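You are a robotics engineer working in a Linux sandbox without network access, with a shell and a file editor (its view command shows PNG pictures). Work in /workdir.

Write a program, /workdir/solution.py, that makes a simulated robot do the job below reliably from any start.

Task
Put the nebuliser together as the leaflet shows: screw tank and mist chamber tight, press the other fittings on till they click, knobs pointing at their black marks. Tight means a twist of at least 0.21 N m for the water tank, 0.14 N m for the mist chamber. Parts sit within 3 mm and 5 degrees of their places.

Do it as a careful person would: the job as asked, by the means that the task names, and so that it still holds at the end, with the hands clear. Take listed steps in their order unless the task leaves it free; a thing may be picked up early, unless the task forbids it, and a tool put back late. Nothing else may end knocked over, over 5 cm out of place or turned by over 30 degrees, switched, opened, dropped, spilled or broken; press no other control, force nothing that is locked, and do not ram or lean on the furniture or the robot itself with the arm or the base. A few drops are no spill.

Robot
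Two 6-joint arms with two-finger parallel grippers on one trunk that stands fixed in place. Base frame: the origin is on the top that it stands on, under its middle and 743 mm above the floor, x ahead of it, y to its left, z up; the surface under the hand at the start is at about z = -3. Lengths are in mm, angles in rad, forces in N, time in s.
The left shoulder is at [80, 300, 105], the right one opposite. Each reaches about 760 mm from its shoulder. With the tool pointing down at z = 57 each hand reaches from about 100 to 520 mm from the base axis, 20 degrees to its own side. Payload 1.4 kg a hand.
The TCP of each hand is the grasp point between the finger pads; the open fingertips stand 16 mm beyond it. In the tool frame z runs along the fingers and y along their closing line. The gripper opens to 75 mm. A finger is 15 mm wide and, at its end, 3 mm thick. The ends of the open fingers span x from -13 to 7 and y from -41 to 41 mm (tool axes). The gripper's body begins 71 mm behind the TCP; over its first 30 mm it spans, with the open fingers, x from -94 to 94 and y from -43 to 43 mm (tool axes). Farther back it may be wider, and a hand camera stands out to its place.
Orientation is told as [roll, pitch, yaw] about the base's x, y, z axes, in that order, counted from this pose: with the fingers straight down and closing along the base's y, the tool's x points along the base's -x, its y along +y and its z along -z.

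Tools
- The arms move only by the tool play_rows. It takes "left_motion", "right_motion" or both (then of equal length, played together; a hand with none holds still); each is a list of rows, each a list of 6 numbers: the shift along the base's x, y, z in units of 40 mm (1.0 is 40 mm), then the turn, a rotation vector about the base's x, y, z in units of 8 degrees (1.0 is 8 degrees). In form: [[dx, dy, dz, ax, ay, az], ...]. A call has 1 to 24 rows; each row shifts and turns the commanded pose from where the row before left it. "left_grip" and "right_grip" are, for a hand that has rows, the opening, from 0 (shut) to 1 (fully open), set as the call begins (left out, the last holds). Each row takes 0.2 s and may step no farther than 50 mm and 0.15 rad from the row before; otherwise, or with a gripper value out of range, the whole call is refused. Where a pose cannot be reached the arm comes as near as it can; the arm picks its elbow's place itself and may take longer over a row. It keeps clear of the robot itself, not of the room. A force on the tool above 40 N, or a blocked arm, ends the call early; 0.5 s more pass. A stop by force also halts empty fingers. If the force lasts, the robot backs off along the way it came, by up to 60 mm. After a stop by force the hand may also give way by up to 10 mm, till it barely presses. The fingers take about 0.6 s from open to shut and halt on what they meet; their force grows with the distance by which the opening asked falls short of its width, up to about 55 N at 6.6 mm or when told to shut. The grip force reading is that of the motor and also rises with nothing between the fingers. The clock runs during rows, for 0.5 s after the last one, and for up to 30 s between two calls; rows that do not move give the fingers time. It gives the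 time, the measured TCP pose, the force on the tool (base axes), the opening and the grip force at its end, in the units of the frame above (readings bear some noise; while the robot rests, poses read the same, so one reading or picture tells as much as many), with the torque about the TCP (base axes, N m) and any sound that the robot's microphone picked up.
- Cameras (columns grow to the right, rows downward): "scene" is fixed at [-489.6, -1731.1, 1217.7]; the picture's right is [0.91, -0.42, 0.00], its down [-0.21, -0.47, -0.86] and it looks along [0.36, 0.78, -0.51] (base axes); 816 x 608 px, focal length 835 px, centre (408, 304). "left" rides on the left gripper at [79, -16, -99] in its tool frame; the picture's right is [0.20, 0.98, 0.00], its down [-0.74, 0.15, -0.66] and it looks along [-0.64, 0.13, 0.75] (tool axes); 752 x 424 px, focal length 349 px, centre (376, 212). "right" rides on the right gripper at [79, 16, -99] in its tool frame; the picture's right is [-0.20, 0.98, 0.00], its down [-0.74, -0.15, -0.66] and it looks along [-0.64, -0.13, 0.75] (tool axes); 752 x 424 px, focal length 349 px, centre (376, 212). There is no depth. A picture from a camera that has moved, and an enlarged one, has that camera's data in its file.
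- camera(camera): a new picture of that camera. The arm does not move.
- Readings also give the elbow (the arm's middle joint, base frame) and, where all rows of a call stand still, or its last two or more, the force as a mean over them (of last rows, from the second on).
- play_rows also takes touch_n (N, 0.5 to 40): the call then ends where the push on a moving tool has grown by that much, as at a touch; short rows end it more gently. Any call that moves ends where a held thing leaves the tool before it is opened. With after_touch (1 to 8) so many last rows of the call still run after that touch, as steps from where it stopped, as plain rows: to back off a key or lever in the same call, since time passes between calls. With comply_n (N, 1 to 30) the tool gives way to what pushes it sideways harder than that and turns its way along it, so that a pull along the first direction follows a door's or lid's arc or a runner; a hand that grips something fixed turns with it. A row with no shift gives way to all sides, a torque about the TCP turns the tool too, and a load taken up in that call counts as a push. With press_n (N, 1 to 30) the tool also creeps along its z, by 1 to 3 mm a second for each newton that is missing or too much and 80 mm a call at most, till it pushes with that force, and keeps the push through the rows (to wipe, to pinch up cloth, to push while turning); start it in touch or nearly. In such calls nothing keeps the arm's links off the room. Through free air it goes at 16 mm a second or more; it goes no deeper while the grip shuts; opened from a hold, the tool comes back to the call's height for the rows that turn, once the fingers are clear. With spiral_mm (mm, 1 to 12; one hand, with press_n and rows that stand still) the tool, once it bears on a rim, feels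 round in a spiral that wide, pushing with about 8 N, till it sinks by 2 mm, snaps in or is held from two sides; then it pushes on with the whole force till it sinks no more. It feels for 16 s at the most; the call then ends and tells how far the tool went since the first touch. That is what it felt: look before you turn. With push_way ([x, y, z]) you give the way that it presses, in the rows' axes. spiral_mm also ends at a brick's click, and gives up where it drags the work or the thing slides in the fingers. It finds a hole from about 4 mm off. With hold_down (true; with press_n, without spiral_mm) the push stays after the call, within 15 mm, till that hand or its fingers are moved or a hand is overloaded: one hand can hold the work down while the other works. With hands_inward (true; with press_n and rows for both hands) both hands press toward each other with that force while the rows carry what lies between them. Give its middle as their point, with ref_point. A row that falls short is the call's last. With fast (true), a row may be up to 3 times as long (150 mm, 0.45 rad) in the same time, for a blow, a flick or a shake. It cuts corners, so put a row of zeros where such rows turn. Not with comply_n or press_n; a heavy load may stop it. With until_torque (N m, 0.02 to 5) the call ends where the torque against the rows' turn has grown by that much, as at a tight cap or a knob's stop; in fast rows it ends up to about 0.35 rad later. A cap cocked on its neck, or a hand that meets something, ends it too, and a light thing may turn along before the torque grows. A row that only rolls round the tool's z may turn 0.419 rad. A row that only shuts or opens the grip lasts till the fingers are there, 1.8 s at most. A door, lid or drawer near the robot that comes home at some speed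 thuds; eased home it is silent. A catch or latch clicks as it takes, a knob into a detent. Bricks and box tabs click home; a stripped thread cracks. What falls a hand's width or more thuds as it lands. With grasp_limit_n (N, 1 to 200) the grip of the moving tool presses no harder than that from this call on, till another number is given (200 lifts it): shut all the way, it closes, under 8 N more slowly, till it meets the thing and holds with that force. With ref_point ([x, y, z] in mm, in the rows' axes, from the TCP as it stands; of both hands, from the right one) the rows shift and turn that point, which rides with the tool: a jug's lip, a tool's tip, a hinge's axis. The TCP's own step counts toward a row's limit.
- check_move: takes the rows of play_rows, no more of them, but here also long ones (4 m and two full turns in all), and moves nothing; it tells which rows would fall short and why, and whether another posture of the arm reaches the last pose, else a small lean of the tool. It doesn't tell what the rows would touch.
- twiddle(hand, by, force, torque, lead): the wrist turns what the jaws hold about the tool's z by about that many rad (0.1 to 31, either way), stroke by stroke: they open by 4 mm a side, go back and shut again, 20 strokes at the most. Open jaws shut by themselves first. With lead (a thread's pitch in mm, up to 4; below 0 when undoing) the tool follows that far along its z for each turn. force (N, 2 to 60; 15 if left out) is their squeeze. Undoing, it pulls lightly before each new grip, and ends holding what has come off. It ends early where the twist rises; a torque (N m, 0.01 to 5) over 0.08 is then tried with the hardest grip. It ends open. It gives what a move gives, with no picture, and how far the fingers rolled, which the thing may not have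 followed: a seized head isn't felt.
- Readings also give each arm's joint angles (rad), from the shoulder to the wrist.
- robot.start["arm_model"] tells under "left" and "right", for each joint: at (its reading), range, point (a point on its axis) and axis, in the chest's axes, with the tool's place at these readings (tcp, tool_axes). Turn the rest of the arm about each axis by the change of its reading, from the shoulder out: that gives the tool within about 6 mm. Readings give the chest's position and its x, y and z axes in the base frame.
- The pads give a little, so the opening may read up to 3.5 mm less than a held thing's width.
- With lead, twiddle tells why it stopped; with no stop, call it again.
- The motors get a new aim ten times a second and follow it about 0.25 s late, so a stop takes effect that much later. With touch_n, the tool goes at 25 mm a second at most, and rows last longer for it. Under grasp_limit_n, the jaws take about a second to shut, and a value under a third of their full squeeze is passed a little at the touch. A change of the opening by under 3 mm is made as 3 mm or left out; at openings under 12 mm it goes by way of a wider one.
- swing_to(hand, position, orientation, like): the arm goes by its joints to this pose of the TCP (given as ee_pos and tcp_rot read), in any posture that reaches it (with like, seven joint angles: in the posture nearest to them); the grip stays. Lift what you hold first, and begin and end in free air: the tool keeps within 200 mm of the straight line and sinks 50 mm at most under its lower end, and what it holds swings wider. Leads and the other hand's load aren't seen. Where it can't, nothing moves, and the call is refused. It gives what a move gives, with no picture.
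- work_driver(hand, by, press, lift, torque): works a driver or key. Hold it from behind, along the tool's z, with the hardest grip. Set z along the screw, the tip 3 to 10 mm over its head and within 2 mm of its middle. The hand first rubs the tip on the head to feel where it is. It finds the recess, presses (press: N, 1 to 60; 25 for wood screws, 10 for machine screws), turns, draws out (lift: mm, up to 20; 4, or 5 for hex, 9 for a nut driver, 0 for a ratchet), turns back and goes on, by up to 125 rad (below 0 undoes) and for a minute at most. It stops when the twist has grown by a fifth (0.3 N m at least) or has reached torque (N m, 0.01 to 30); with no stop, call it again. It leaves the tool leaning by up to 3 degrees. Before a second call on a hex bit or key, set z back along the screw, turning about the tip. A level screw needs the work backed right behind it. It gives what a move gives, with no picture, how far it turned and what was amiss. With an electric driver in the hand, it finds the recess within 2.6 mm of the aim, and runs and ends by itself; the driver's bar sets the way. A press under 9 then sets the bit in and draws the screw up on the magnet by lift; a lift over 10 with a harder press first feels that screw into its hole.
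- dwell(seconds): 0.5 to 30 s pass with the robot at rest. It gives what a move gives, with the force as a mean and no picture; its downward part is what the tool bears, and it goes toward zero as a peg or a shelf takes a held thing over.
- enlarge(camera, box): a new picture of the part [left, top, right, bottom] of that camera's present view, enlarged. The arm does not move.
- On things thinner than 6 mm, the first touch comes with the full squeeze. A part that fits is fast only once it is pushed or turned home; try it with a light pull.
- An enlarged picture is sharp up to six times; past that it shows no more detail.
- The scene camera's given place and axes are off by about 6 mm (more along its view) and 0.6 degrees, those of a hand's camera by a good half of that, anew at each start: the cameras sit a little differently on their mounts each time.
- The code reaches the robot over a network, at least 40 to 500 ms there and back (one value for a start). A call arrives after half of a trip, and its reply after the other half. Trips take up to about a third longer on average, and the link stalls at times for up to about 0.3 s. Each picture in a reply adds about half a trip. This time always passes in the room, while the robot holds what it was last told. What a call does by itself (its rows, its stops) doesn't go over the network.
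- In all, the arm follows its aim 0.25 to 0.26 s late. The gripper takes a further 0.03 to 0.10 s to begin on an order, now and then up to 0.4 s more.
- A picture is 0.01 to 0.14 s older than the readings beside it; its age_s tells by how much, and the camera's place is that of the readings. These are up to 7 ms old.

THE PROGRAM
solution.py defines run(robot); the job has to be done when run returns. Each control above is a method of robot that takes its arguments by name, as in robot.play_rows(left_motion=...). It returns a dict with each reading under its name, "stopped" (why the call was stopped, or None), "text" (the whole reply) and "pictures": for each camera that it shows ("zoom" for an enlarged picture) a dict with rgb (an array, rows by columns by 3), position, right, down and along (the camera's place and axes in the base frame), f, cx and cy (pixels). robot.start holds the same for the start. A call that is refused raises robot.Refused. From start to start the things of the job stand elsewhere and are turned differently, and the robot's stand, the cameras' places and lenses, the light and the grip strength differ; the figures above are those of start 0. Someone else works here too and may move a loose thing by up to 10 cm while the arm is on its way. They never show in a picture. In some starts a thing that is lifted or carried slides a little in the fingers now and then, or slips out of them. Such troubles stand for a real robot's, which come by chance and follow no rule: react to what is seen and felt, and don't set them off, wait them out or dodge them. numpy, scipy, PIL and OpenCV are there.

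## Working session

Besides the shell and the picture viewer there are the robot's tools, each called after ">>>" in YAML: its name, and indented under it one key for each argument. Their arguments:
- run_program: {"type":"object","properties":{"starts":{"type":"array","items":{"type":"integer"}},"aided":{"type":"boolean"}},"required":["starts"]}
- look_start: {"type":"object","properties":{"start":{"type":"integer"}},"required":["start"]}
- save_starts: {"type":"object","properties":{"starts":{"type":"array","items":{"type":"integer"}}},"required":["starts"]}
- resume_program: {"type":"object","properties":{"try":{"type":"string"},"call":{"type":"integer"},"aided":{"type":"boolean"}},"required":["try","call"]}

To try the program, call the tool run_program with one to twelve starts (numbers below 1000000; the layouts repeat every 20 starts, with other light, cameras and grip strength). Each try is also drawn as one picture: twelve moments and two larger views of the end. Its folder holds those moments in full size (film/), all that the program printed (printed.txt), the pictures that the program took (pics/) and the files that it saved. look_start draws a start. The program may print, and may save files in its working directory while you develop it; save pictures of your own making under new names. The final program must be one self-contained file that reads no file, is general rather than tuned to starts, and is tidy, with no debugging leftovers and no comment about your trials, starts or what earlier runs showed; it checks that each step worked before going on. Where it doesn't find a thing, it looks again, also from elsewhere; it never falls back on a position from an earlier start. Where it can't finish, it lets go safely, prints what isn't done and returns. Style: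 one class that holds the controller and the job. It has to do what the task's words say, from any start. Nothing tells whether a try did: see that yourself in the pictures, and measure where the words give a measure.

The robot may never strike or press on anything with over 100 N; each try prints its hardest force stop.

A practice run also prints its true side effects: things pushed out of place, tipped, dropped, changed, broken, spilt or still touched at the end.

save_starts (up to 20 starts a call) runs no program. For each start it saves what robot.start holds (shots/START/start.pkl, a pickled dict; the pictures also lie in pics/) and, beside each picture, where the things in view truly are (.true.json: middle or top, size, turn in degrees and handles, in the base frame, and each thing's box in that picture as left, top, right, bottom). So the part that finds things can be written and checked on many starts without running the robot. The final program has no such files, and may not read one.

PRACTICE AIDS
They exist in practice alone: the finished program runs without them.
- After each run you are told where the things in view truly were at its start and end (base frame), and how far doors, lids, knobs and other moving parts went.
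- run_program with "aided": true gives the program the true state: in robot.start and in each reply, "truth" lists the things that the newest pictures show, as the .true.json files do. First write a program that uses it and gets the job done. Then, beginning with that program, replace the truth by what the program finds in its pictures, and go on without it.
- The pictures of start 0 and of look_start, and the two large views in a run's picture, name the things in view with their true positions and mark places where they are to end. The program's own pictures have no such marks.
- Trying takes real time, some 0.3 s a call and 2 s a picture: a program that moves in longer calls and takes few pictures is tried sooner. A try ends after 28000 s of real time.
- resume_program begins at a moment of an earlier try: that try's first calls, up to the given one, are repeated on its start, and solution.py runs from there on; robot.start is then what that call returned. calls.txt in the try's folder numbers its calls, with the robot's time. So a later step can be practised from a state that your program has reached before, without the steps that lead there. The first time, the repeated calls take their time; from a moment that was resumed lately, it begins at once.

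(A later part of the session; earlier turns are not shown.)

>>> run_program:
  starts: [2]
  aided: true

```text
start 2: the program ran to its end; ended at 1 s after 4 calls; force stops 0; side effects: none; picture: runs/002_start2/film.png
truly, at the start (base frame, mm): nebuliser unit middle [258.0, 79.0, 33.0], turned 49.0 degrees; dose cup middle [318.0, 302.0, 21.0], turned -103.0 degrees; mist baffle middle [395.0, 350.0, 29.0], turned -103.0 degrees; air filter middle [216.0, -178.0, 15.0], turned -103.0 degrees; water tank middle [471.0, 394.0, 23.0], turned -103.0 degrees; mist chamber middle [347.0, 427.0, 35.0], turned -103.0 degrees; pleated tube middle [444.0, 273.0, 25.0], turned -103.0 degrees; mouthpiece middle [345.0, -142.0, 18.0], turned -103.0 degrees; filter cover middle [241.0, -113.0, 17.0], turned -103.0 degrees; battery pack middle [327.0, -259.0, 27.0], turned -83.0 degrees; timer knob middle [189.0, -243.0, 10.0], turned -78.0 degrees; mist knob middle [257.0, -256.0, 10.0], turned -138.0 degrees; chamber tray middle [394.0, 345.0, 5.0], turned -103.0 degrees; controls tray middle [274.0, -191.0, 3.0], turned -103.0 degrees; nebuliser leaflet middle [576.0, 44.0, 129.0], turned -102.0 degrees
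truly, at the end (base frame, mm): nebuliser unit middle [258.0, 79.0, 33.0], turned 49.0 degrees; dose cup middle [318.0, 302.0, 21.0], turned -103.0 degrees; mist baffle middle [395.0, 350.0, 29.0], turned -103.0 degrees; air filter middle [216.0, -178.0, 15.0], turned -103.0 degrees; water tank middle [471.0, 394.0, 23.0], turned -103.0 degrees; mist chamber middle [347.0, 427.0, 35.0], turned -103.0 degrees; pleated tube middle [444.0, 273.0, 25.0], turned -103.0 degrees; mouthpiece middle [345.0, -142.0, 18.0], turned -103.0 degrees; filter cover middle [241.0, -113.0, 17.0], turned -103.0 degrees; battery pack middle [327.0, -259.0, 27.0], turned -83.0 degrees; timer knob middle [189.0, -243.0, 10.0], turned -78.0 degrees; mist knob middle [257.0, -256.0, 10.0], turned -138.0 degrees; chamber tray middle [394.0, 345.0, 5.0], turned -103.0 degrees; controls tray middle [274.0, -191.0, 3.0], turned -103.0 degrees; nebuliser leaflet middle [576.0, 44.0, 129.0], turned -102.0 degrees
<class 'list'> [{'name': 'nebuliser unit', 'centre': [258.0, 79.0, 33.0], 'size': [247.0, 146.0, 73.0], 'yaw': 49.0, 'tilt': 0, 'foot_top_z': [-4.0, 69.0]}, {'name': 'dose cup', 'centre': [318.0, 302.0, 21.0], 'size': [55.0, 55.0, 41.0], 'yaw': -103.0, 'tilt': 0, 'foot_top_z': [0.0, 41.0]}, {'name': 'mist baffle', 'centre': [395.0, 350.0, 29.0], 'size': [32.0, 32.0, 58.0], 'yaw': -103.0, 'tilt': 0, 'foot_top_z': [0.0, 58.0]}, {'name': 'air filter', 'centre': [216.0, -178.0, 15.0], 'size': [30.0, 30.0, 30.0], 'yaw': -103.0, 'tilt': 0, 'foot_top_z': [0.0, 30.0]}, {'name': 'water tank', 'centre': [471.0, 394.0,
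nebuliser unit [np.float64(317.5664347801903), np.float64(235.36089515910123), np.float64(508.8069074336687), np.float64(397.91529691455787)] (608, 816, 3) 2884.2 391.1 259.0 3.75 times; it has an f, cx and cy of its own ['stopped', 'text', '3.75 times; it has an f, cx and cy of its own', 'truth', 'pictures']
chamber tray [np.float64(261.70580454436555), np.float64(101.27288489329264), np.float64(424.83296074680476), np.float64(239.93096766536598)] (608, 816, 3) 3385.9 696.6 894.4 4.41 times; it has an f, cx and cy of its own ['stopped', 'text', '4.41 times; it has an f, cx and cy of its own', 'truth', 'pictures']
controls tray [np.float64(483.8564022358206), np.float64(360.7298532803271), np.float64(688.3843861937154), np.float64(534.5786396445377)] (608, 816, 3) 2685.3 -212.2 -195.7 3.49 times; it has an f, cx and cy of its own ['stopped', 'text', '3.49 times; it has an f, cx and cy of its own', 'truth', 'pictures']
nebuliser leaflet [np.float64(419.93768958180715), np.float64(0.435115783051657), np.float64(760.7858912621249), np.float64(290.15608721132173)] (608, 816, 3) 1611.2 27.5 637.4 2.10 times; it has an f, cx and cy of its own ['stopped', 'text', '2.10 times; it has an f, cx and cy of its own', 'truth', 'pictures']
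```

>>> look_start:
  start: 7

```text
time_s: 0.0
left_ee_pos: [397.1, 294.8, 115.1]
left_tcp_rot: [-0.011, 0.01, 0.005]
left_force: [0.0, 0.2, -0.9]
left_torque: [0.01, 0.0, 0.0]
left_gripper_width: 75.1
left_grasp_force: 0.0
left_joint angles: [0.009, 0.436, 0.0, 1.332, 1.384, 1.56, 0.012]
left_elbow: [192.0, 299.0, 343.8]
right_ee_pos: [398.9, -294.5, 120.3]
right_tcp_rot: [0.012, 0.021, -0.005]
right_force: [-0.3, 0.3, 0.0]
right_torque: [0.05, 0.0, 0.01]
right_gripper_width: 75.1
right_grasp_force: 0.1
right_joint angles: [0.009, 0.456, 0.0, 1.286, 1.421, 1.559, 0.012]
right_elbow: [196.0, -298.8, 342.0]
chest position: [-0.2, 0.0, 105.0]
chest axes: [[1.0, 0.0, 0.0], [0.0, 1.0, 0.0], [0.0, 0.0, 1.0]]
pictures: runs/003_start7/pics/000_scene.png, runs/003_start7/pics/000_right.png, runs/003_start7/pics/000_left.png
```

```bash
cd /workdir && ls -R runs/002_start2 | head -50; cat runs/002_start2/calls.txt
```

```text
runs/002_start2:
calls.txt
film
film.png
pics
printed.txt
solution.py

runs/002_start2/film:
00_0s.png
01_0s.png
02_0s.png
03_0s.png
04_0s.png
05_0s.png
06_1s.png
07_1s.png
08_1s.png
09_1s.png
10_1s.png
11_1s.png

runs/002_start2/pics:
000_left.json
000_left.png
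000_right.json
000_right.png
000_scene.json
000_scene.png
001_zoom.json
001_zoom.png
002_zoom.json
002_zoom.png
003_zoom.json
003_zoom.png
004_zoom.json
004_zoom.png
1 0.1 s enlarge
2 0.3 s enlarge
3 0.5 s enlarge
4 0.7 s enlarge
```

View /workdir/runs/003_start7/pics/000_scene.png

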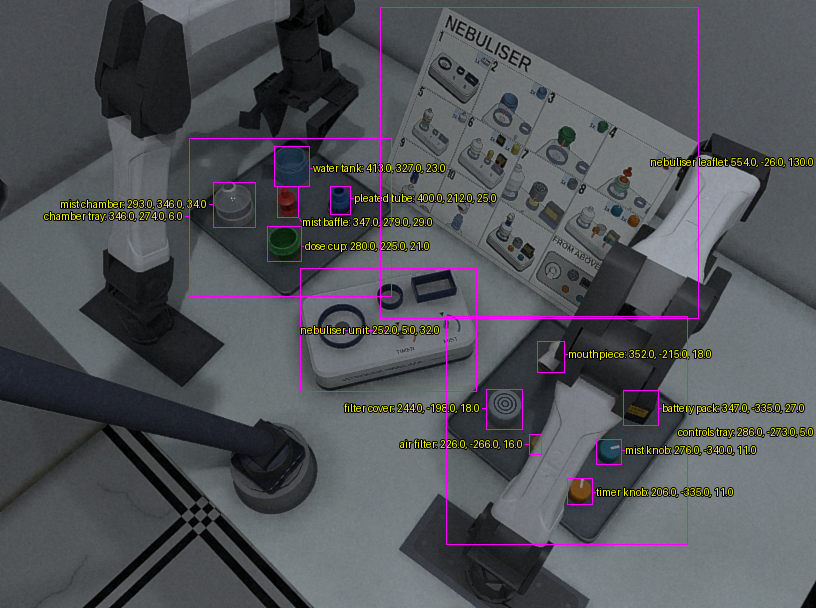

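View /workdir/runs/002_start2/pics/004_zoom.png

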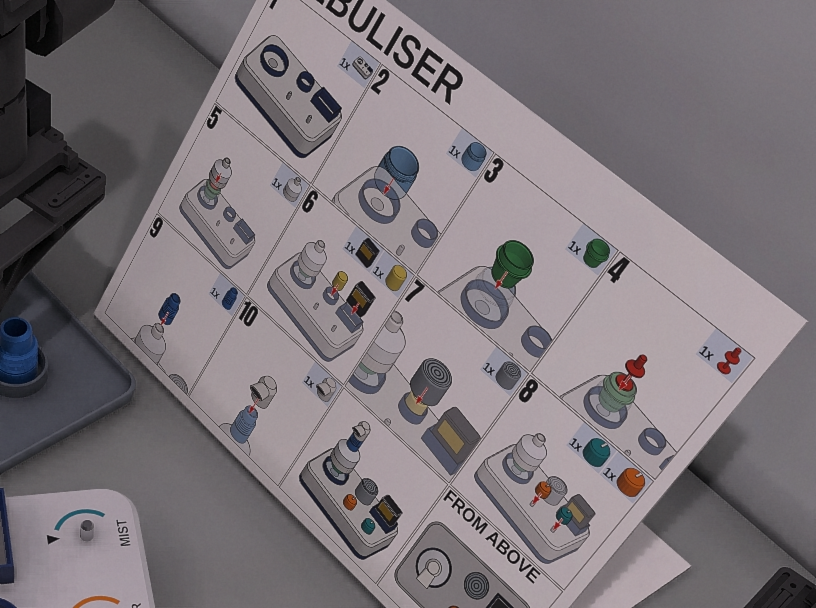

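View /workdir/runs/002_start2/pics/001_zoom.png

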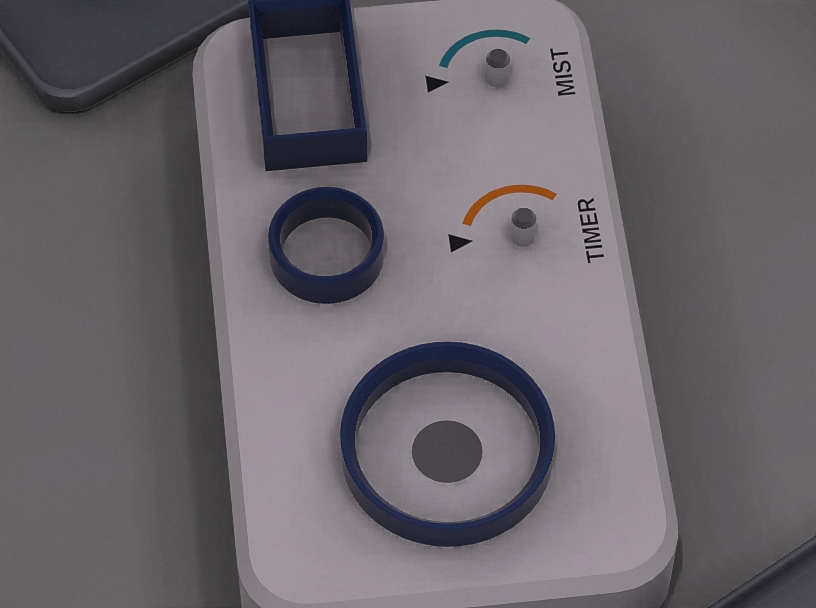

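View /workdir/runs/002_start2/pics/002_zoom.png

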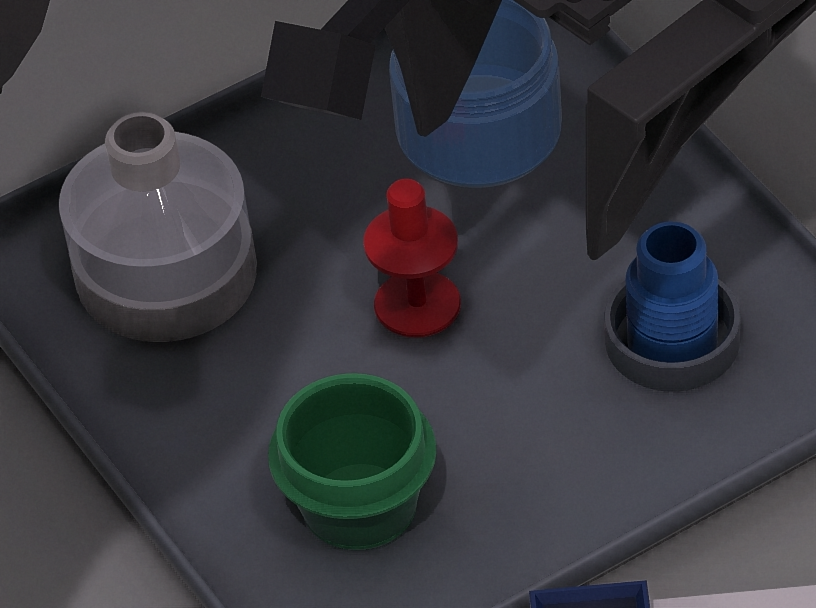

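View /workdir/runs/002_start2/pics/003_zoom.png

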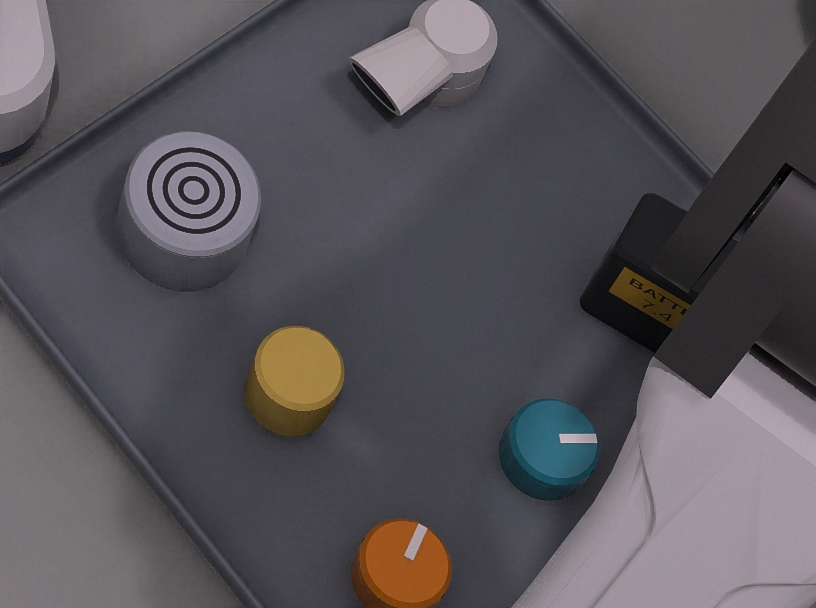

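```bash
cd /workdir && cat > solution.py <<'EOF'
import numpy as np
def run(robot):
    for v in range(0,340,85):
        for u in range(430,780,115):
            robot.enlarge(camera="scene", box=[u,v,min(816,u+130),v+97])
EOF
```

```text
(no output)
```

>>> run_program:
  starts: [2]
  aided: true

```text
start 2: the program ran to its end; ended at 3 s after 16 calls; force stops 0; side effects: none; picture: runs/004_start2/film.png
truly, at the start (base frame, mm): nebuliser unit middle [258.0, 79.0, 33.0], turned 49.0 degrees; dose cup middle [318.0, 302.0, 21.0], turned -103.0 degrees; mist baffle middle [395.0, 350.0, 29.0], turned -103.0 degrees; air filter middle [216.0, -178.0, 15.0], turned -103.0 degrees; water tank middle [471.0, 394.0, 23.0], turned -103.0 degrees; mist chamber middle [347.0, 427.0, 35.0], turned -103.0 degrees; pleated tube middle [444.0, 273.0, 25.0], turned -103.0 degrees; mouthpiece middle [345.0, -142.0, 18.0], turned -103.0 degrees; filter cover middle [241.0, -113.0, 17.0], turned -103.0 degrees; battery pack middle [327.0, -259.0, 27.0], turned -83.0 degrees; timer knob middle [189.0, -243.0, 10.0], turned -78.0 degrees; mist knob middle [257.0, -256.0, 10.0], turned -138.0 degrees; chamber tray middle [394.0, 345.0, 5.0], turned -103.0 degrees; controls tray middle [274.0, -191.0, 3.0], turned -103.0 degrees; nebuliser leaflet middle [576.0, 44.0, 129.0], turned -102.0 degrees
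truly, at the end (base frame, mm): nebuliser unit middle [258.0, 79.0, 33.0], turned 49.0 degrees; dose cup middle [318.0, 302.0, 21.0], turned -103.0 degrees; mist baffle middle [395.0, 350.0, 29.0], turned -103.0 degrees; air filter middle [216.0, -178.0, 15.0], turned -103.0 degrees; water tank middle [471.0, 394.0, 23.0], turned -103.0 degrees; mist chamber middle [347.0, 427.0, 35.0], turned -103.0 degrees; pleated tube middle [444.0, 273.0, 25.0], turned -103.0 degrees; mouthpiece middle [345.0, -142.0, 18.0], turned -103.0 degrees; filter cover middle [241.0, -113.0, 17.0], turned -103.0 degrees; battery pack middle [327.0, -259.0, 27.0], turned -83.0 degrees; timer knob middle [189.0, -243.0, 10.0], turned -78.0 degrees; mist knob middle [257.0, -256.0, 10.0], turned -138.0 degrees; chamber tray middle [394.0, 345.0, 5.0], turned -103.0 degrees; controls tray middle [274.0, -191.0, 3.0], turned -103.0 degrees; nebuliser leaflet middle [576.0, 44.0, 129.0], turned -102.0 degrees
```

```bash
cd /workdir && mkdir -p dev && cat > dev/util.py <<'EOF'
import json, glob, numpy as np, cv2
from PIL import Image
def load(p):
    p=p[:-4] if p.endswith('.png') else p
    d=json.load(open(p+'.json'))
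    for k in ('position','right','down','along'): d[k]=np.array(d[k],float)
    d['rgb']=np.array(Image.open(p+'.png').convert('RGB'))
    return d
def proj(P,X):
    d=np.asarray(X,float)-P['position']; z=d@P['along']
    return np.stack([P['cx']+P['f']*(d@P['right'])/z, P['cy']+P['f']*(d@P['down'])/z],-1)
def ray(P,uv):
    uv=np.asarray(uv,float)
    return P['along']+((uv[...,0]-P['cx'])/P['f'])[...,None]*P['right']+((uv[...,1]-P['cy'])/P['f'])[...,None]*P['down']
def onz(P,uv,z):
    r=ray(P,uv); return P['position']+r*((z-P['position'][2])/r[...,2])[...,None]
def sheet(ims,cols,path,scale=1.0,gamma=1.0):
    ims=[cv2.resize(i,None,fx=scale,fy=scale,interpolation=cv2.INTER_AREA if scale<1 else cv2.INTER_CUBIC) for i in ims]
    h=max(i.shape[0] for i in ims); w=max(i.shape[1] for i in ims)
    W=np.zeros((h*((len(ims)+cols-1)//cols),w*cols,3),np.uint8)
    for k,i in enumerate(ims): W[(k//cols)*h:(k//cols)*h+i.shape[0],(k%cols)*w:(k%cols)*w+i.shape[1]]=i
    if gamma!=1: W=(255*(W/255.)**gamma).astype(np.uint8)
    Image.fromarray(W).save(path)
EOF
cat > dev/leaf.py <<'EOF'
from util import *
c=np.array([576,44,129.]); a=np.radians(-102)
ex=np.array([np.cos(a),np.sin(a),0]); ey=np.array([-np.sin(a),np.cos(a),0])
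up=ey*193+np.array([0,0,265]); L=np.linalg.norm(up); up/=L
S=4
u,v=np.meshgrid(np.arange(-225,225,1/S),np.arange(150,-185,-1/S))
X=c+u[...,None]*ex+v[...,None]*up
out=np.zeros(u.shape+(3,),np.uint8)
for f in ['../runs/002_start2/pics/004_zoom.png']+sorted(glob.glob('../runs/004_start2/pics/*zoom.png')):
    P=load(f); uv=proj(P,X).astype(np.float32)
    m=(uv[...,0]>1)&(uv[...,0]<814)&(uv[...,1]>1)&(uv[...,1]<606)
    out[m]=cv2.remap(P['rgb'],uv[...,0],uv[...,1],cv2.INTER_LINEAR)[m]
Image.fromarray(np.clip(out*1.6,0,255).astype(np.uint8)).save('../pics/leaf.png')
EOF
cd dev && python3 leaf.py
```

```text
(no output)
```

View /workdir/pics/leaf.png

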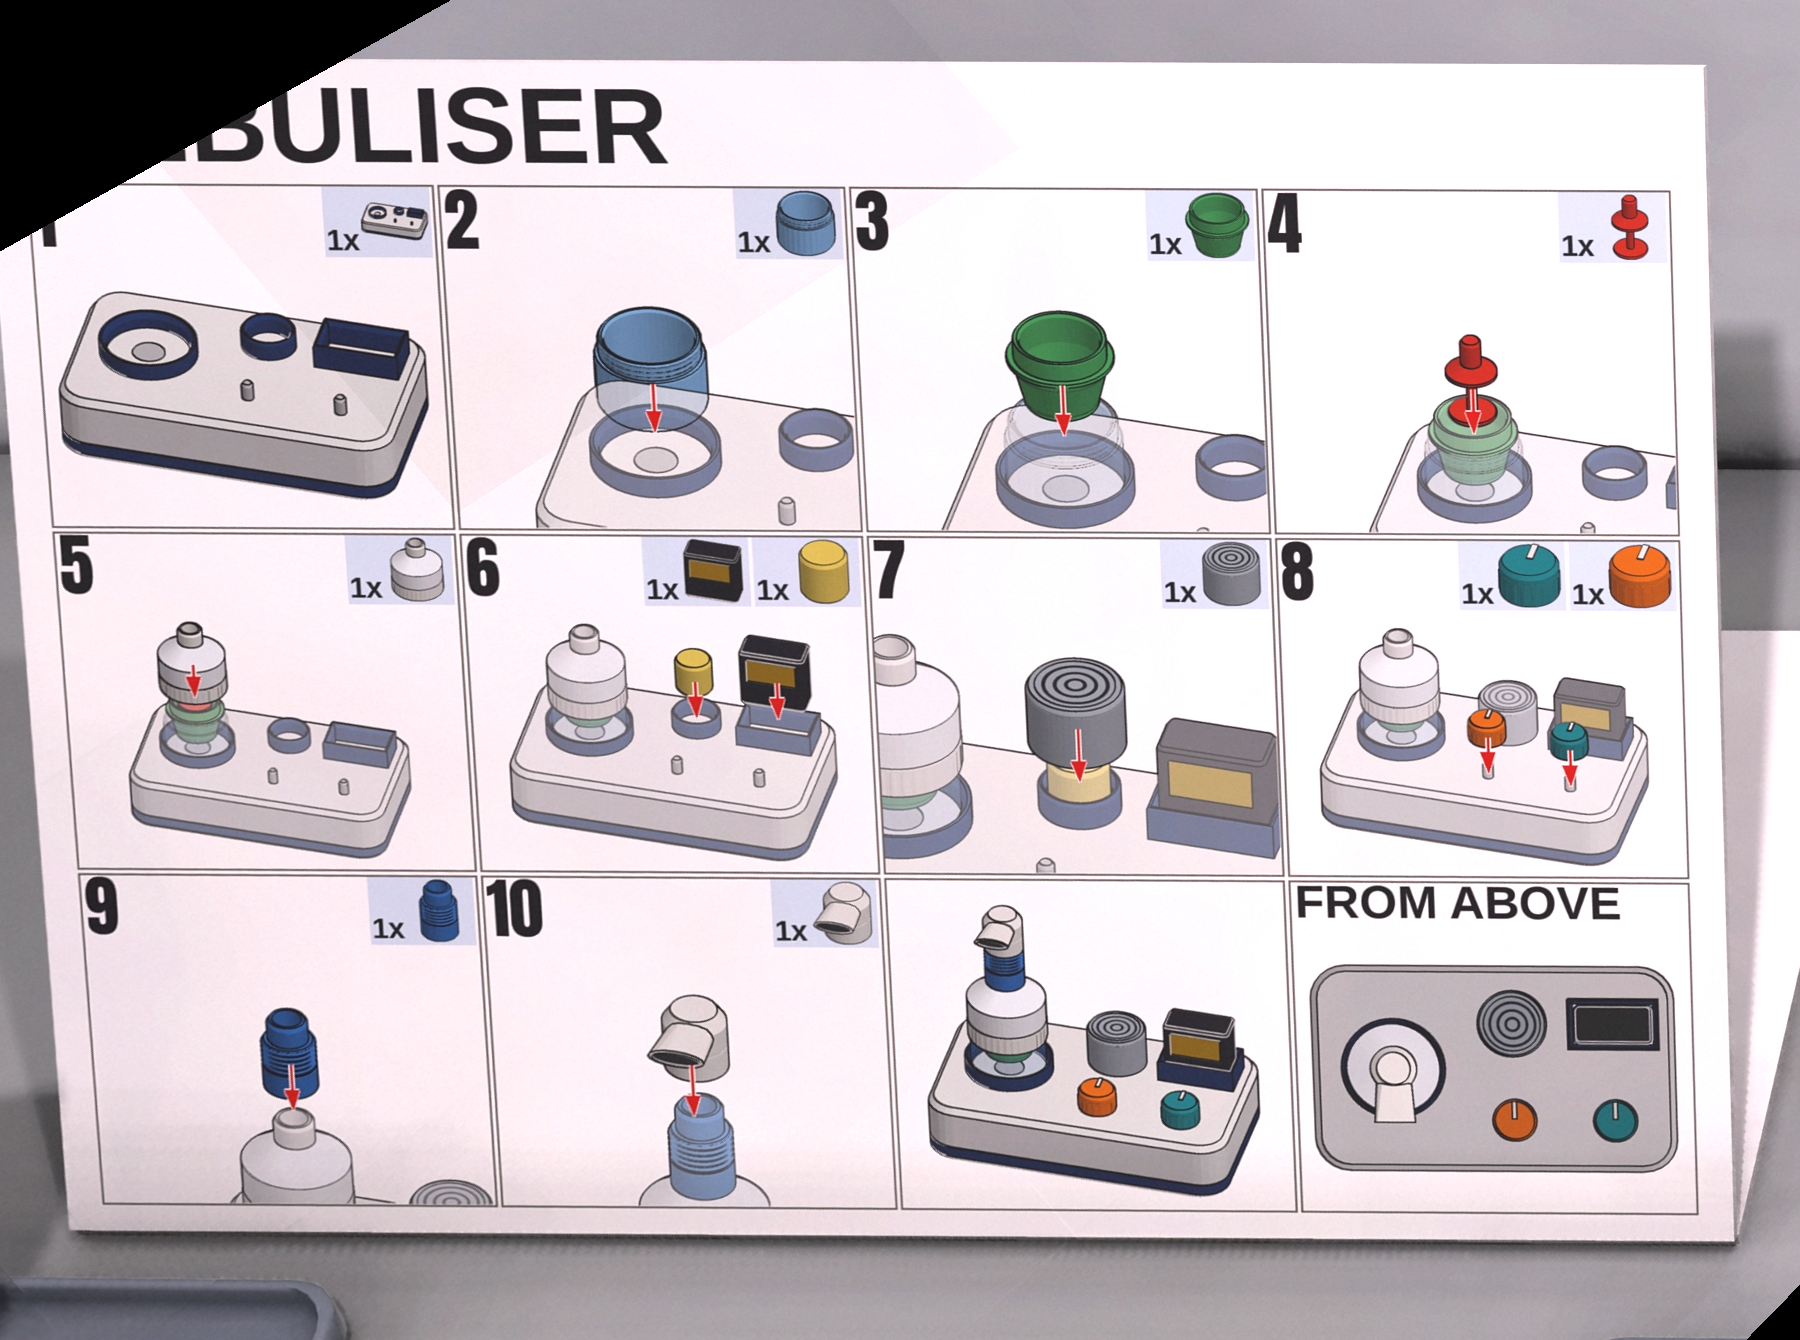

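```bash
cd /workdir
cat > solution.py <<'EOF'
import numpy as np, os, time, sys
def run(robot):
    print(os.getcwd(), os.listdir('.'), os.path.exists('/workdir/dev/util.py'), os.cpu_count())
    def show(tag,o):
        print(tag, o['time_s'], o['right_ee_pos'], o['right_tcp_rot'], o['right_force'], o['right_torque'], o['stopped'], list(o['pictures']))
    show('start',robot.start)
    t=time.time()
    o=robot.play_rows(right_motion=[[0]*6]); print(o['text']); print(list(o.keys()))
    for i in range(2): show('zero',robot.play_rows(right_motion=[[0]*6]))
    show('x-80',robot.play_rows(right_motion=[[-0.5,0,0,0,0,0]]*4))
    show('zero',robot.play_rows(right_motion=[[0]*6]))
    for ax in range(3):
        for sg in (1,1,1,1,1,1,-1,-1,-1,-1,-1,-1):
            r=[0]*6; r[ax]=sg/40
            show(f'{ax} {sg}',robot.play_rows(right_motion=[r]))
    show('y+80',robot.play_rows(right_motion=[[0,0.5,0,0,0,0]]*4))
    show('y-80',robot.play_rows(right_motion=[[0,-0.5,0,0,0,0]]*4))
    show('x+80',robot.play_rows(right_motion=[[0.5,0,0,0,0,0]]*4))
    print(robot.check_move(right_motion=[[0,0,1,0,0,0]]*4)['text'])
    o=robot.swing_to(hand='right',position=[300,-200,200],orientation=[0,-0.5,0.5]); print(o['text'])
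    show('zero',robot.play_rows(right_motion=[[0]*6]))
    print(time.time()-t)
    o=robot.camera(camera='right'); print(o['text'], list(o.keys()))
    print(time.time()-t)
EOF
```

```text
(no output)
```

>>> run_program:
  starts: [2]
  aided: true

```text
start 2: the program ran to its end; ended at 42 s after 48 calls; force stops 0; side effects: none; picture: runs/005_start2/film.png
truly, at the start (base frame, mm): nebuliser unit middle [258.0, 79.0, 33.0], turned 49.0 degrees; dose cup middle [318.0, 302.0, 21.0], turned -103.0 degrees; mist baffle middle [395.0, 350.0, 29.0], turned -103.0 degrees; air filter middle [216.0, -178.0, 15.0], turned -103.0 degrees; water tank middle [471.0, 394.0, 23.0], turned -103.0 degrees; mist chamber middle [347.0, 427.0, 35.0], turned -103.0 degrees; pleated tube middle [444.0, 273.0, 25.0], turned -103.0 degrees; mouthpiece middle [345.0, -142.0, 18.0], turned -103.0 degrees; filter cover middle [241.0, -113.0, 17.0], turned -103.0 degrees; battery pack middle [327.0, -259.0, 27.0], turned -83.0 degrees; timer knob middle [189.0, -243.0, 10.0], turned -78.0 degrees; mist knob middle [257.0, -256.0, 10.0], turned -138.0 degrees; chamber tray middle [394.0, 345.0, 5.0], turned -103.0 degrees; controls tray middle [274.0, -191.0, 3.0], turned -103.0 degrees; nebuliser leaflet middle [576.0, 44.0, 129.0], turned -102.0 degrees
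truly, at the end (base frame, mm): nebuliser unit middle [258.0, 79.0, 33.0], turned 49.0 degrees; dose cup middle [318.0, 302.0, 21.0], turned -103.0 degrees; mist baffle middle [395.0, 350.0, 29.0], turned -103.0 degrees; air filter middle [216.0, -178.0, 15.0], turned -103.0 degrees; water tank middle [471.0, 394.0, 23.0], turned -103.0 degrees; mist chamber middle [347.0, 427.0, 35.0], turned -103.0 degrees; pleated tube middle [444.0, 273.0, 25.0], turned -103.0 degrees; mouthpiece middle [345.0, -142.0, 18.0], turned -103.0 degrees; filter cover middle [241.0, -113.0, 17.0], turned -103.0 degrees; battery pack middle [327.0, -259.0, 27.0], turned -83.0 degrees; timer knob middle [189.0, -243.0, 10.0], turned -78.0 degrees; mist knob middle [257.0, -256.0, 10.0], turned -138.0 degrees; chamber tray middle [394.0, 345.0, 5.0], turned -103.0 degrees; controls tray middle [274.0, -191.0, 3.0], turned -103.0 degrees; nebuliser leaflet middle [576.0, 44.0, 129.0], turned -102.0 degrees
.04, 0.012] [1.6, 1.4, -0.1] [0.0, 0.03, -0.02] None []
2 1 27.9 [317.3, -293.3, 118.5] [0.014, 0.04, 0.012] [0.0, 0.2, -1.3] [-0.03, 0.0, -0.06] None []
2 1 28.8 [317.2, -293.3, 118.6] [0.014, 0.04, 0.012] [-0.1, 0.7, -1.7] [0.01, -0.03, -0.07] None []
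2 1 29.6 [318.5, -293.1, 119.9] [0.014, 0.037, 0.012] [0.1, 0.5, -1.2] [-0.02, -0.05, -0.03] None []
2 1 30.4 [319.3, -293.6, 121.0] [0.014, 0.033, 0.012] [-1.1, 0.6, -2.6] [-0.01, -0.08, -0.07] None []
2 -1 31.3 [319.8, -293.5, 120.8] [0.014, 0.031, 0.012] [0.2, 0.4, -2.0] [0.0, -0.06, -0.02] None []
2 -1 32.1 [319.7, -293.1, 120.7] [0.014, 0.031, 0.012] [1.9, 0.6, -1.1] [-0.01, -0.02, -0.05] None []
2 -1 33.0 [319.9, -293.1, 120.6] [0.014, 0.029, 0.012] [2.0, -0.5, 0.4] [-0.01, 0.0, -0.07] None []
2 -1 33.9 [319.5, -293.3, 120.3] [0.015, 0.031, 0.012] [4.0, 0.8, 1.1] [-0.03, 0.01, -0.03] None []
2 -1 34.7 [319.5, -293.1, 120.2] [0.015, 0.031, 0.012] [2.3, 0.2, 1.7] [-0.01, 0.02, -0.04] None []
2 -1 35.6 [318.4, -293.6, 119.4] [0.014, 0.035, 0.012] [7.9, 1.4, 2.4] [-0.02, 0.13, -0.06] None []
y+80 37.0 [314.7, -217.6, 120.7] [0.011, 0.032, 0.017] [-5.7, -2.8, -3.6] [-0.01, 0.0, 0.08] None []
y-80 38.5 [319.3, -292.8, 119.0] [0.014, 0.035, 0.012] [6.5, 1.5, 1.7] [0.0, 0.01, -0.1] None []
x+80 39.9 [398.5, -293.0, 121.2] [0.014, 0.01, 0.012] [-10.7, -1.1, -4.4] [-0.01, -0.17, 0.01] None []
right hand would fall short: row 1, 2, 3, 4 (row 1: joint 4 at its end (1 is at the shoulder); short by 12.0 mm and 0.0 rad; no clear posture reaches the last pose from here; it does with the tool turned by [0.0, -0.524, 0.0] rad about the base axes)
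time_s: 41.4
left_ee_pos: [394.5, 294.2, 115.2]
left_tcp_rot: [-0.012, 0.023, 0.003]
left_force: [0.2, -0.2, -0.7]
left_torque: [0.02, 0.0, 0.01]
left_gripper_width: 74.9
left_grasp_force: 0.0
left_joint angles: [0.009, 0.438, 0.0, 1.332, 1.395, 1.559, 0.014]
left_elbow: [192.1, 299.0, 344.0]
right_ee_pos: [300.4, -201.9, 199.9]
right_tcp_rot: [-0.002, -0.487, 0.487]
right_force: [3.5, -0.3, 3.3]
right_torque: [-0.04, 0.13, 0.04]
right_gripper_width: 74.9
right_grasp_force: 0.2
right_joint angles: [0.372, -0.286, 0.0, 1.798, 1.145, 1.518, -0.103]
right_elbow: [9.0, -320.2, 357.8]
chest position: [-0.2, 0.1, 105.1]
chest axes: [[1.0, -0.0001, 0.0], [0.0001, 1.0, 0.0], [0.0, 0.0, 1.0]]
zero 42.2 [300.3, -201.8, 199.9] [-0.002, -0.487, 0.489] [2.6, -0.2, 2.9] [-0.03, 0.04, -0.04] None []
20.42575764656067
taken ['stopped', 'text', 'taken', 'truth', 'pictures']
21.083441734313965
```

```bash
cd /workdir && head -64 runs/005_start2/printed.txt | cut -c1-330 | grep -v '^left_\|^chest'
```

```text
/workdir/runs/005_start2 ['.link', 'solution.py', 'printed.txt', 'pics'] True 2
start 0.0 [398.7, -294.6, 120.0] [0.014, 0.022, 0.014] [0.2, 0.2, 0.2] [0.01, 0.02, -0.02] None ['scene', 'right', 'left']
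time_s: 0.8
right_ee_pos: [398.8, -294.3, 120.0]
right_tcp_rot: [0.014, 0.022, 0.015]
right_force: [-0.4, 0.3, -0.3]
right_mean force: [0.0, 0.07, 0.13]
right_torque: [-0.01, -0.02, -0.02]
right_gripper_width: 74.9
right_grasp_force: 0.0
right_joint angles: [0.01, 0.457, 0.0, 1.285, 1.422, 1.557, -0.005]
right_elbow: [197.2, -299.0, 341.9]
right joints allow a turn about the tool's z of: [2.094, -2.094]
['stopped', 'text', 'time_s', 'left_ee_pos', 'left_tcp_rot', 'left_force', 'left_mean force', 'left_torque', 'left_gripper_width', 'left_grasp_force', 'left_joint angles', 'left_elbow', 'right_ee_pos', 'right_tcp_rot', 'right_force', 'right_mean force', 'right_torque', 'right_gripper_width', 'right_grasp_force', 'right_joint ang
zero 1.7 [398.8, -294.3, 120.0] [0.014, 0.022, 0.015] [0.2, 0.0, 0.1] [0.0, 0.02, 0.01] None []
zero 2.5 [398.8, -294.3, 120.0] [0.014, 0.022, 0.015] [0.0, -0.3, 0.3] [-0.04, -0.03, 0.0] None []
x-80 4.0 [317.7, -294.6, 118.9] [0.014, 0.04, 0.016] [7.5, -0.4, 3.3] [0.02, 0.06, -0.01] None []
zero 4.8 [317.7, -294.3, 118.8] [0.014, 0.04, 0.017] [4.4, -0.6, 2.3] [-0.02, 0.11, 0.02] None []
0 1 5.7 [317.7, -294.4, 118.8] [0.014, 0.04, 0.016] [1.7, -0.8, 0.4] [-0.01, 0.06, 0.05] None []
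0 1 6.5 [317.7, -294.4, 118.8] [0.014, 0.04, 0.016] [0.7, 0.4, 0.3] [-0.06, 0.09, 0.01] None []
0 1 7.5 [317.7, -294.3, 118.7] [0.014, 0.04, 0.017] [-0.7, 0.0, -0.1] [0.01, 0.08, 0.01] None []
0 1 8.4 [317.9, -294.3, 119.1] [0.014, 0.04, 0.017] [-0.5, 0.2, 0.0] [-0.01, 0.04, -0.02] None []
0 1 9.2 [318.3, -294.7, 119.6] [0.014, 0.038, 0.016] [-3.8, -0.6, -2.5] [0.0, 0.06, 0.0] None []
0 1 10.1 [320.4, -294.5, 120.4] [0.014, 0.031, 0.016] [-5.6, 0.1, -3.0] [0.02, 0.07, -0.03] None []
0 -1 10.9 [320.3, -294.2, 120.5] [0.014, 0.031, 0.018] [-0.6, -1.0, 0.3] [0.02, 0.08, 0.06] None []
0 -1 11.8 [320.3, -294.5, 120.5] [0.014, 0.031, 0.016] [0.4, -0.3, -0.6] [0.01, 0.07, -0.01] None []
0 -1 12.6 [320.2, -294.5, 120.5] [0.014, 0.031, 0.016] [2.7, -0.3, 0.1] [0.01, 0.11, 0.05] None []
0 -1 13.5 [320.0, -294.9, 120.7] [0.014, 0.033, 0.014] [2.3, -0.2, 1.2] [0.03, 0.03, -0.02] None []
0 -1 14.3 [319.5, -294.5, 119.6] [0.014, 0.035, 0.016] [3.8, 0.7, 1.9] [0.02, 0.05, 0.0] None []
0 -1 15.2 [318.5, -294.5, 119.6] [0.014, 0.037, 0.016] [5.4, 0.6, 1.7] [-0.02, 0.04, -0.03] None []
1 1 16.0 [318.7, -294.0, 119.4] [0.014, 0.037, 0.018] [2.5, 0.3, 1.6] [0.0, 0.07, 0.02] None []
1 1 16.9 [318.8, -293.7, 119.2] [0.014, 0.035, 0.018] [5.3, -0.8, 2.0] [0.01, 0.06, 0.07] None []
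1 1 17.8 [318.8, -293.2, 119.2] [0.014, 0.037, 0.017] [2.6, -0.2, 0.5] [0.01, 0.06, 0.04] None []
1 1 18.6 [318.7, -291.8, 119.4] [0.014, 0.037, 0.017] [4.4, 0.1, 2.0] [0.03, 0.06, 0.08] None []
1 1 19.5 [318.7, -290.7, 119.4] [0.014, 0.037, 0.017] [4.2, -1.3, 1.0] [0.0, 0.06, 0.08] None []
1 1 20.3 [318.7, -290.7, 119.4] [0.014, 0.037, 0.017] [4.2, -1.6, 1.9] [0.02, 0.04, 0.07] None []
1 -1 21.1 [318.7, -290.7, 119.4] [0.014, 0.037, 0.017] [4.6, -1.0, 1.7] [0.0, 0.04, 0.06] None []
1 -1 22.0 [318.7, -290.8, 119.4] [0.014, 0.037, 0.017] [3.4, -0.1, 1.5] [-0.05, 0.04, 0.07] None []
1 -1 22.8 [317.7, -290.9, 118.5] [0.014, 0.04, 0.017] [-1.4, 0.4, -2.0] [0.01, -0.02, 0.07] None []
1 -1 23.7 [318.2, -291.8, 118.6] [0.014, 0.039, 0.014] [4.9, -0.5, 0.9] [0.04, 0.08, -0.01] None []
1 -1 24.5 [318.2, -292.1, 118.6] [0.014, 0.039, 0.014] [2.8, 0.5, 0.8] [0.01, 0.11, 0.0] None []
1 -1 25.4 [317.7, -292.9, 118.4] [0.014, 0.039, 0.012] [3.9, 2.1, 1.4] [-0.01, 0.09, -0.02] None []
2 1 26.2 [317.4, -293.2, 118.4] [0.014, 0.04, 0.012] [0.6, 0.7, -1.0] [0.03, 0.03, -0.03] None []
2 1 27.1 [317.5, -293.3, 118.5] [0.014, 0.04, 0.012] [1.6, 1.4, -0.1] [0.0, 0.03, -0.02] None []
2 1 27.9 [317.3, -293.3, 118.5] [0.014, 0.04, 0.012] [0.0, 0.2, -1.3] [-0.03, 0.0, -0.06] None []
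2 1 28.8 [317.2, -293.3, 118.6] [0.014, 0.04, 0.012] [-0.1, 0.7, -1.7] [0.01, -0.03, -0.07] None []
2 1 29.6 [318.5, -293.1, 119.9] [0.014, 0.037, 0.012] [0.1, 0.5, -1.2] [-0.02, -0.05, -0.03] None []
2 1 30.4 [319.3, -293.6, 121.0] [0.014, 0.033, 0.012] [-1.1, 0.6, -2.6] [-0.01, -0.08, -0.07] None []
2 -1 31.3 [319.8, -293.5, 120.8] [0.014, 0.031, 0.012] [0.2, 0.4, -2.0] [0.0, -0.06, -0.02] None []
2 -1 32.1 [319.7, -293.1, 120.7] [0.014, 0.031, 0.012] [1.9, 0.6, -1.1] [-0.01, -0.02, -0.05] None []
2 -1 33.0 [319.9, -293.1, 120.6] [0.014, 0.029, 0.012] [2.0, -0.5, 0.4] [-0.01, 0.0, -0.07] None []
2 -1 33.9 [319.5, -293.3, 120.3] [0.015, 0.031, 0.012] [4.0, 0.8, 1.1] [-0.03, 0.01, -0.03] None []
2 -1 34.7 [319.5, -293.1, 120.2] [0.015, 0.031, 0.012] [2.3, 0.2, 1.7] [-0.01, 0.02, -0.04] None []
```

```bash
cd /workdir && cat > dev/rig.py <<'EOF'
import numpy as np, pickle, time
from scipy.spatial.transform import Rotation as Rot
DOWN=np.diag([-1.,1,-1]); Z=np.array([0,0,1.])
def rv(v): return Rot.from_rotvec(v).as_matrix()
def lg(R): return Rot.from_matrix(R).as_rotvec()
def Rz(a): return rv([0,0,a])
def unit(v): return v/np.linalg.norm(v)
def ang(ax,a,b):
    a=a-ax*(ax@a); b=b-ax*(ax@b); return np.arctan2(ax@np.cross(a,b),a@b)
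def toolR(yaw,tilt=0,roll=0): return Rz(yaw)@rv([0,-tilt,0])@rv([roll,0,0])@DOWN
def readR(e): return Rot.from_euler('xyz',e).as_matrix()@DOWN
class Kin:
    def __init__(s,start,side):
        m=start['arm_model'][side]; k=[0,1,3,4,5,6]; c=np.array(start['chest position'])
        c=np.array([0,0,105.])
        s.at=np.array(m['at'])[k]; s.rng=np.array(m['range'])[k]; s.P=np.array(m['point'])[k]+c
        s.A=np.array([unit(np.array(m['axis'][i])) for i in k]); s.p0=np.array(m['tcp'])+c
        s.R0=Rot.from_matrix(np.array(m['tool_axes']).T).as_matrix()
        s.W0=s.P[5]+s.A[5]*((s.P[4]-s.P[5])@s.A[5])
    def fk(s,q,full=False):
        R=np.eye(3); t=np.zeros(3); Ps=[];As=[]
        Q=rv(s.A*(np.asarray(q)-s.at)[:,None])
        for i in range(6):
            Ps.append(R@s.P[i]+t); As.append(R@s.A[i])
            t=t+R@(s.P[i]-Q[i]@s.P[i]); R=R@Q[i]
        if full: return R@s.p0+t,R@s.R0,np.array(Ps),np.array(As)
        return R@s.p0+t,R@s.R0
    def ik(s,p,R):
        D=R@s.R0.T; W=p+D@(s.W0-s.p0); d=np.zeros(6); A=s.A
        d[0]=ang(A[0],s.W0-s.P[0],W-s.P[0]); B=rv(-A[0]*d[0])
        W=s.P[0]+B@(W-s.P[0]); D=B@D; a6=D@A[5]
        a5=unit(np.cross(A[1],a6))*np.sign(np.cross(A[1],A[5])@A[4])
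        pit=ang(A[1],A[4],a5); B=rv(A[1]*pit); D=B.T@D
        d[4]=ang(A[4],A[5],D@A[5]); D=rv(-A[4]*d[4])@D
        d[5]=ang(A[5],A[4],D@A[4])
        E=W-B@(s.W0-s.P[3])-s.P[1]; u=s.P[2]-s.P[1]; f=s.P[3]-s.P[2]
        c=(E@E-u@u-f@f)/(2*np.linalg.norm(u)*np.linalg.norm(f))
        if abs(c)>1: return None
        d[2]=np.arccos(c)-ang(A[1],u,f)
        d[1]=ang(A[1],u+rv(A[1]*d[2])@f,E); d[3]=pit-d[1]-d[2]
        return s.at+d
    def margin(s,p,R):
        q=s.ik(np.asarray(p,float),R)
        return -9 if q is None else min((q-s.rng[:,0]).min(),(s.rng[:,1]-q).min())
class Rig:
    def __init__(s,robot):
        s.r=robot; s.o=robot.start; s.log=[]; s.n=0
        st=robot.start if 'arm_model' in robot.start else pickle.load(open('/workdir/shots/0/start.pkl','rb'))
        s.k={h:Kin(st,h) for h in ('left','right')}
        s.cmd={h:s.pose(h) for h in s.k}
        s.truth={}; s.upd(robot.start)
    def upd(s,o):
        for t in o.get('truth',[]): s.truth[t['name']]=t
    def pose(s,h): return np.array(s.o[h+'_ee_pos']),readR(s.o[h+'_tcp_rot'])
    def q(s,h): return np.array(s.o[h+'_joint angles'])[[0,1,3,4,5,6]]
    def play(s,h,rows,grip=None,**kw):
        a={h+'_motion':[list(map(float,r)) for r in rows]}
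        if grip is not None: a[h+'_grip']=float(grip)
        s.o=s.r.play_rows(**a,**kw); s.upd(s.o); return s.o
    def go(s,h,p,R,step=25,rstep=0.1,**kw):
        p0,R0=s.cmd[h]; p=np.asarray(p,float); d=p-p0; w=lg(R@R0.T)
        n=max(1,int(np.ceil(max(np.linalg.norm(d)/step,np.linalg.norm(w)/rstep))))
        rows=[np.r_[d/n/40,np.degrees(w)/n/8]]*n
        for i in range(0,n,24):
            s.play(h,rows[i:i+24],**kw)
            if s.o['stopped']: print('STOP',s.o['stopped']); s.cmd[h]=s.pose(h); return False
        s.cmd[h]=(p,R); return True
    def pic(s,cam,box=None,tag=''):
        o=s.r.camera(camera=cam) if box is None else s.r.enlarge(camera=cam,box=[int(round(b)) for b in box])
        s.upd(o); s.n+=1
        P=list(o['pictures'].values())[0]
        s.log.append(dict(n=s.n,cam=cam,box=box,tag=tag,o={k:v for k,v in s.o.items() if k not in('pictures','text','truth')},cmd=dict(s.cmd),truth=dict(s.truth),P={k:v for k,v in P.items() if k!='rgb'}))
        pickle.dump(s.log,open('log.pkl','wb'))
        return P
    def show(s,h,tag=''):
        o=s.o
        extra=[l for l in o['text'].split('\n') if not l.startswith(('left_','right_','chest','time_s')) and 'allow a turn' not in l]
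        print(tag,o['time_s'],o[h+'_ee_pos'],o[h+'_tcp_rot'],'F',o[h+'_force'],'T',o[h+'_torque'],'w',o[h+'_gripper_width'],o[h+'_grasp_force'],extra)
EOF
cat > dev/t_ik.py <<'EOF'
from rig import *
st=pickle.load(open('../shots/0/start.pkl','rb'))
for h in ('left','right'):
    k=Kin(st,h); print(k.W0, k.R0.T@(k.W0-k.p0), k.R0.T@k.A[5])
    for i in range(3):
        q=k.at+np.random.uniform(-.5,.5,6); p,R=k.fk(q); print(np.abs(k.ik(p,R)-q).max())
    P=st['pictures'][h]; R=readR(st[h+'_tcp_rot']); print(R.T@(P['position']-st[h+'_ee_pos']),(R.T@np.array([P['right'],P['down'],P['along']]).T).T.round(4))
p,R=k.fk([0.372, -0.286, 1.798, 1.145, 1.518, -0.103]); print(p,Rot.from_matrix(R@DOWN).as_euler('xyz'))
print('max z by radial / tilt, rel yaw 0 and 90')
for ry in (0,1.0,1.57):
  for tilt in (0,10,20,30,45):
    print(ry,tilt,[max([z for z in range(0,400,5) if k.margin([60+r,-300,z],toolR(ry,np.radians(tilt)))>0.02],default=-1) for r in (120,160,200,250,300,350,400,450,500,550)])
EOF
cd dev && python3 t_ik.py
```

```text
[442.84736481 296.36838532 280.61032715] [-4.39759397e+01 -7.67006371e-02 -1.66316437e+02] [-6.83948733e-06 -1.43437562e-05 -1.00000000e+00]
2.098700064490089e-05
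3.351386330230355e-05
6.184073345195593e-05
[ 78.71870485 -17.33452515 -98.33422469] [[ 0.2029  0.9792 -0.    ]
 [-0.738   0.1528 -0.6572]
 [-0.6436  0.1333  0.7538]]
[ 446.19802852 -296.27190518  285.00271783] [-4.39737395e+01  3.58144052e-02 -1.66288215e+02] [ 2.34498537e-06 -8.69975641e-06  1.00000000e+00]
4.273447719715939e-05
5.938771108482399e-05
3.7537787714647664e-05
[ 79.7064559   16.8309327  -99.23558128] [[-2.023e-01  9.793e-01 -5.000e-04]
 [-7.380e-01 -1.528e-01 -6.572e-01]
 [-6.437e-01 -1.325e-01  7.537e-01]]
[ 300.454002   -201.61917433  199.55522774] [-0.00159251 -0.48717819  0.48844839]
max z by radial / tilt, rel yaw 0 and 90
0 0 [150, 165, 170, 170, 160, 140, 105, 45, -1, -1]
0 10 [175, 195, 205, 210, 205, 195, 165, 125, 45, -1]
0 20 [200, 225, 240, 255, 255, 245, 225, 190, 135, 25]
0 30 [235, 265, 285, 295, 300, 295, 280, 250, 200, 130]
0 45 [300, 335, 355, 370, 375, 370, 355, 330, 290, 240]
1.0 0 [145, 160, 170, 175, 165, 150, 120, 70, -1, -1]
1.0 10 [155, 175, 185, 195, 190, 175, 155, 115, 40, -1]
1.0 20 [155, 180, 200, 210, 210, 205, 185, 150, 90, -1]
1.0 30 [140, 180, 205, 225, 230, 230, 210, 185, 135, 35]
1.0 45 [90, 155, 200, 240, 260, 265, 255, 235, 195, 120]
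1.57 0 [130, 150, 165, 170, 170, 160, 135, 100, 30, -1]
1.57 10 [130, 150, 160, 170, 170, 155, 135, 95, 30, -1]
1.57 20 [115, 135, 150, 160, 160, 150, 130, 90, 25, -1]
1.57 30 [90, 120, 135, 150, 150, 140, 120, 80, 15, -1]
1.57 45 [-1, -1, -1, 115, 120, 110, 90, 55, -1, -1]
```

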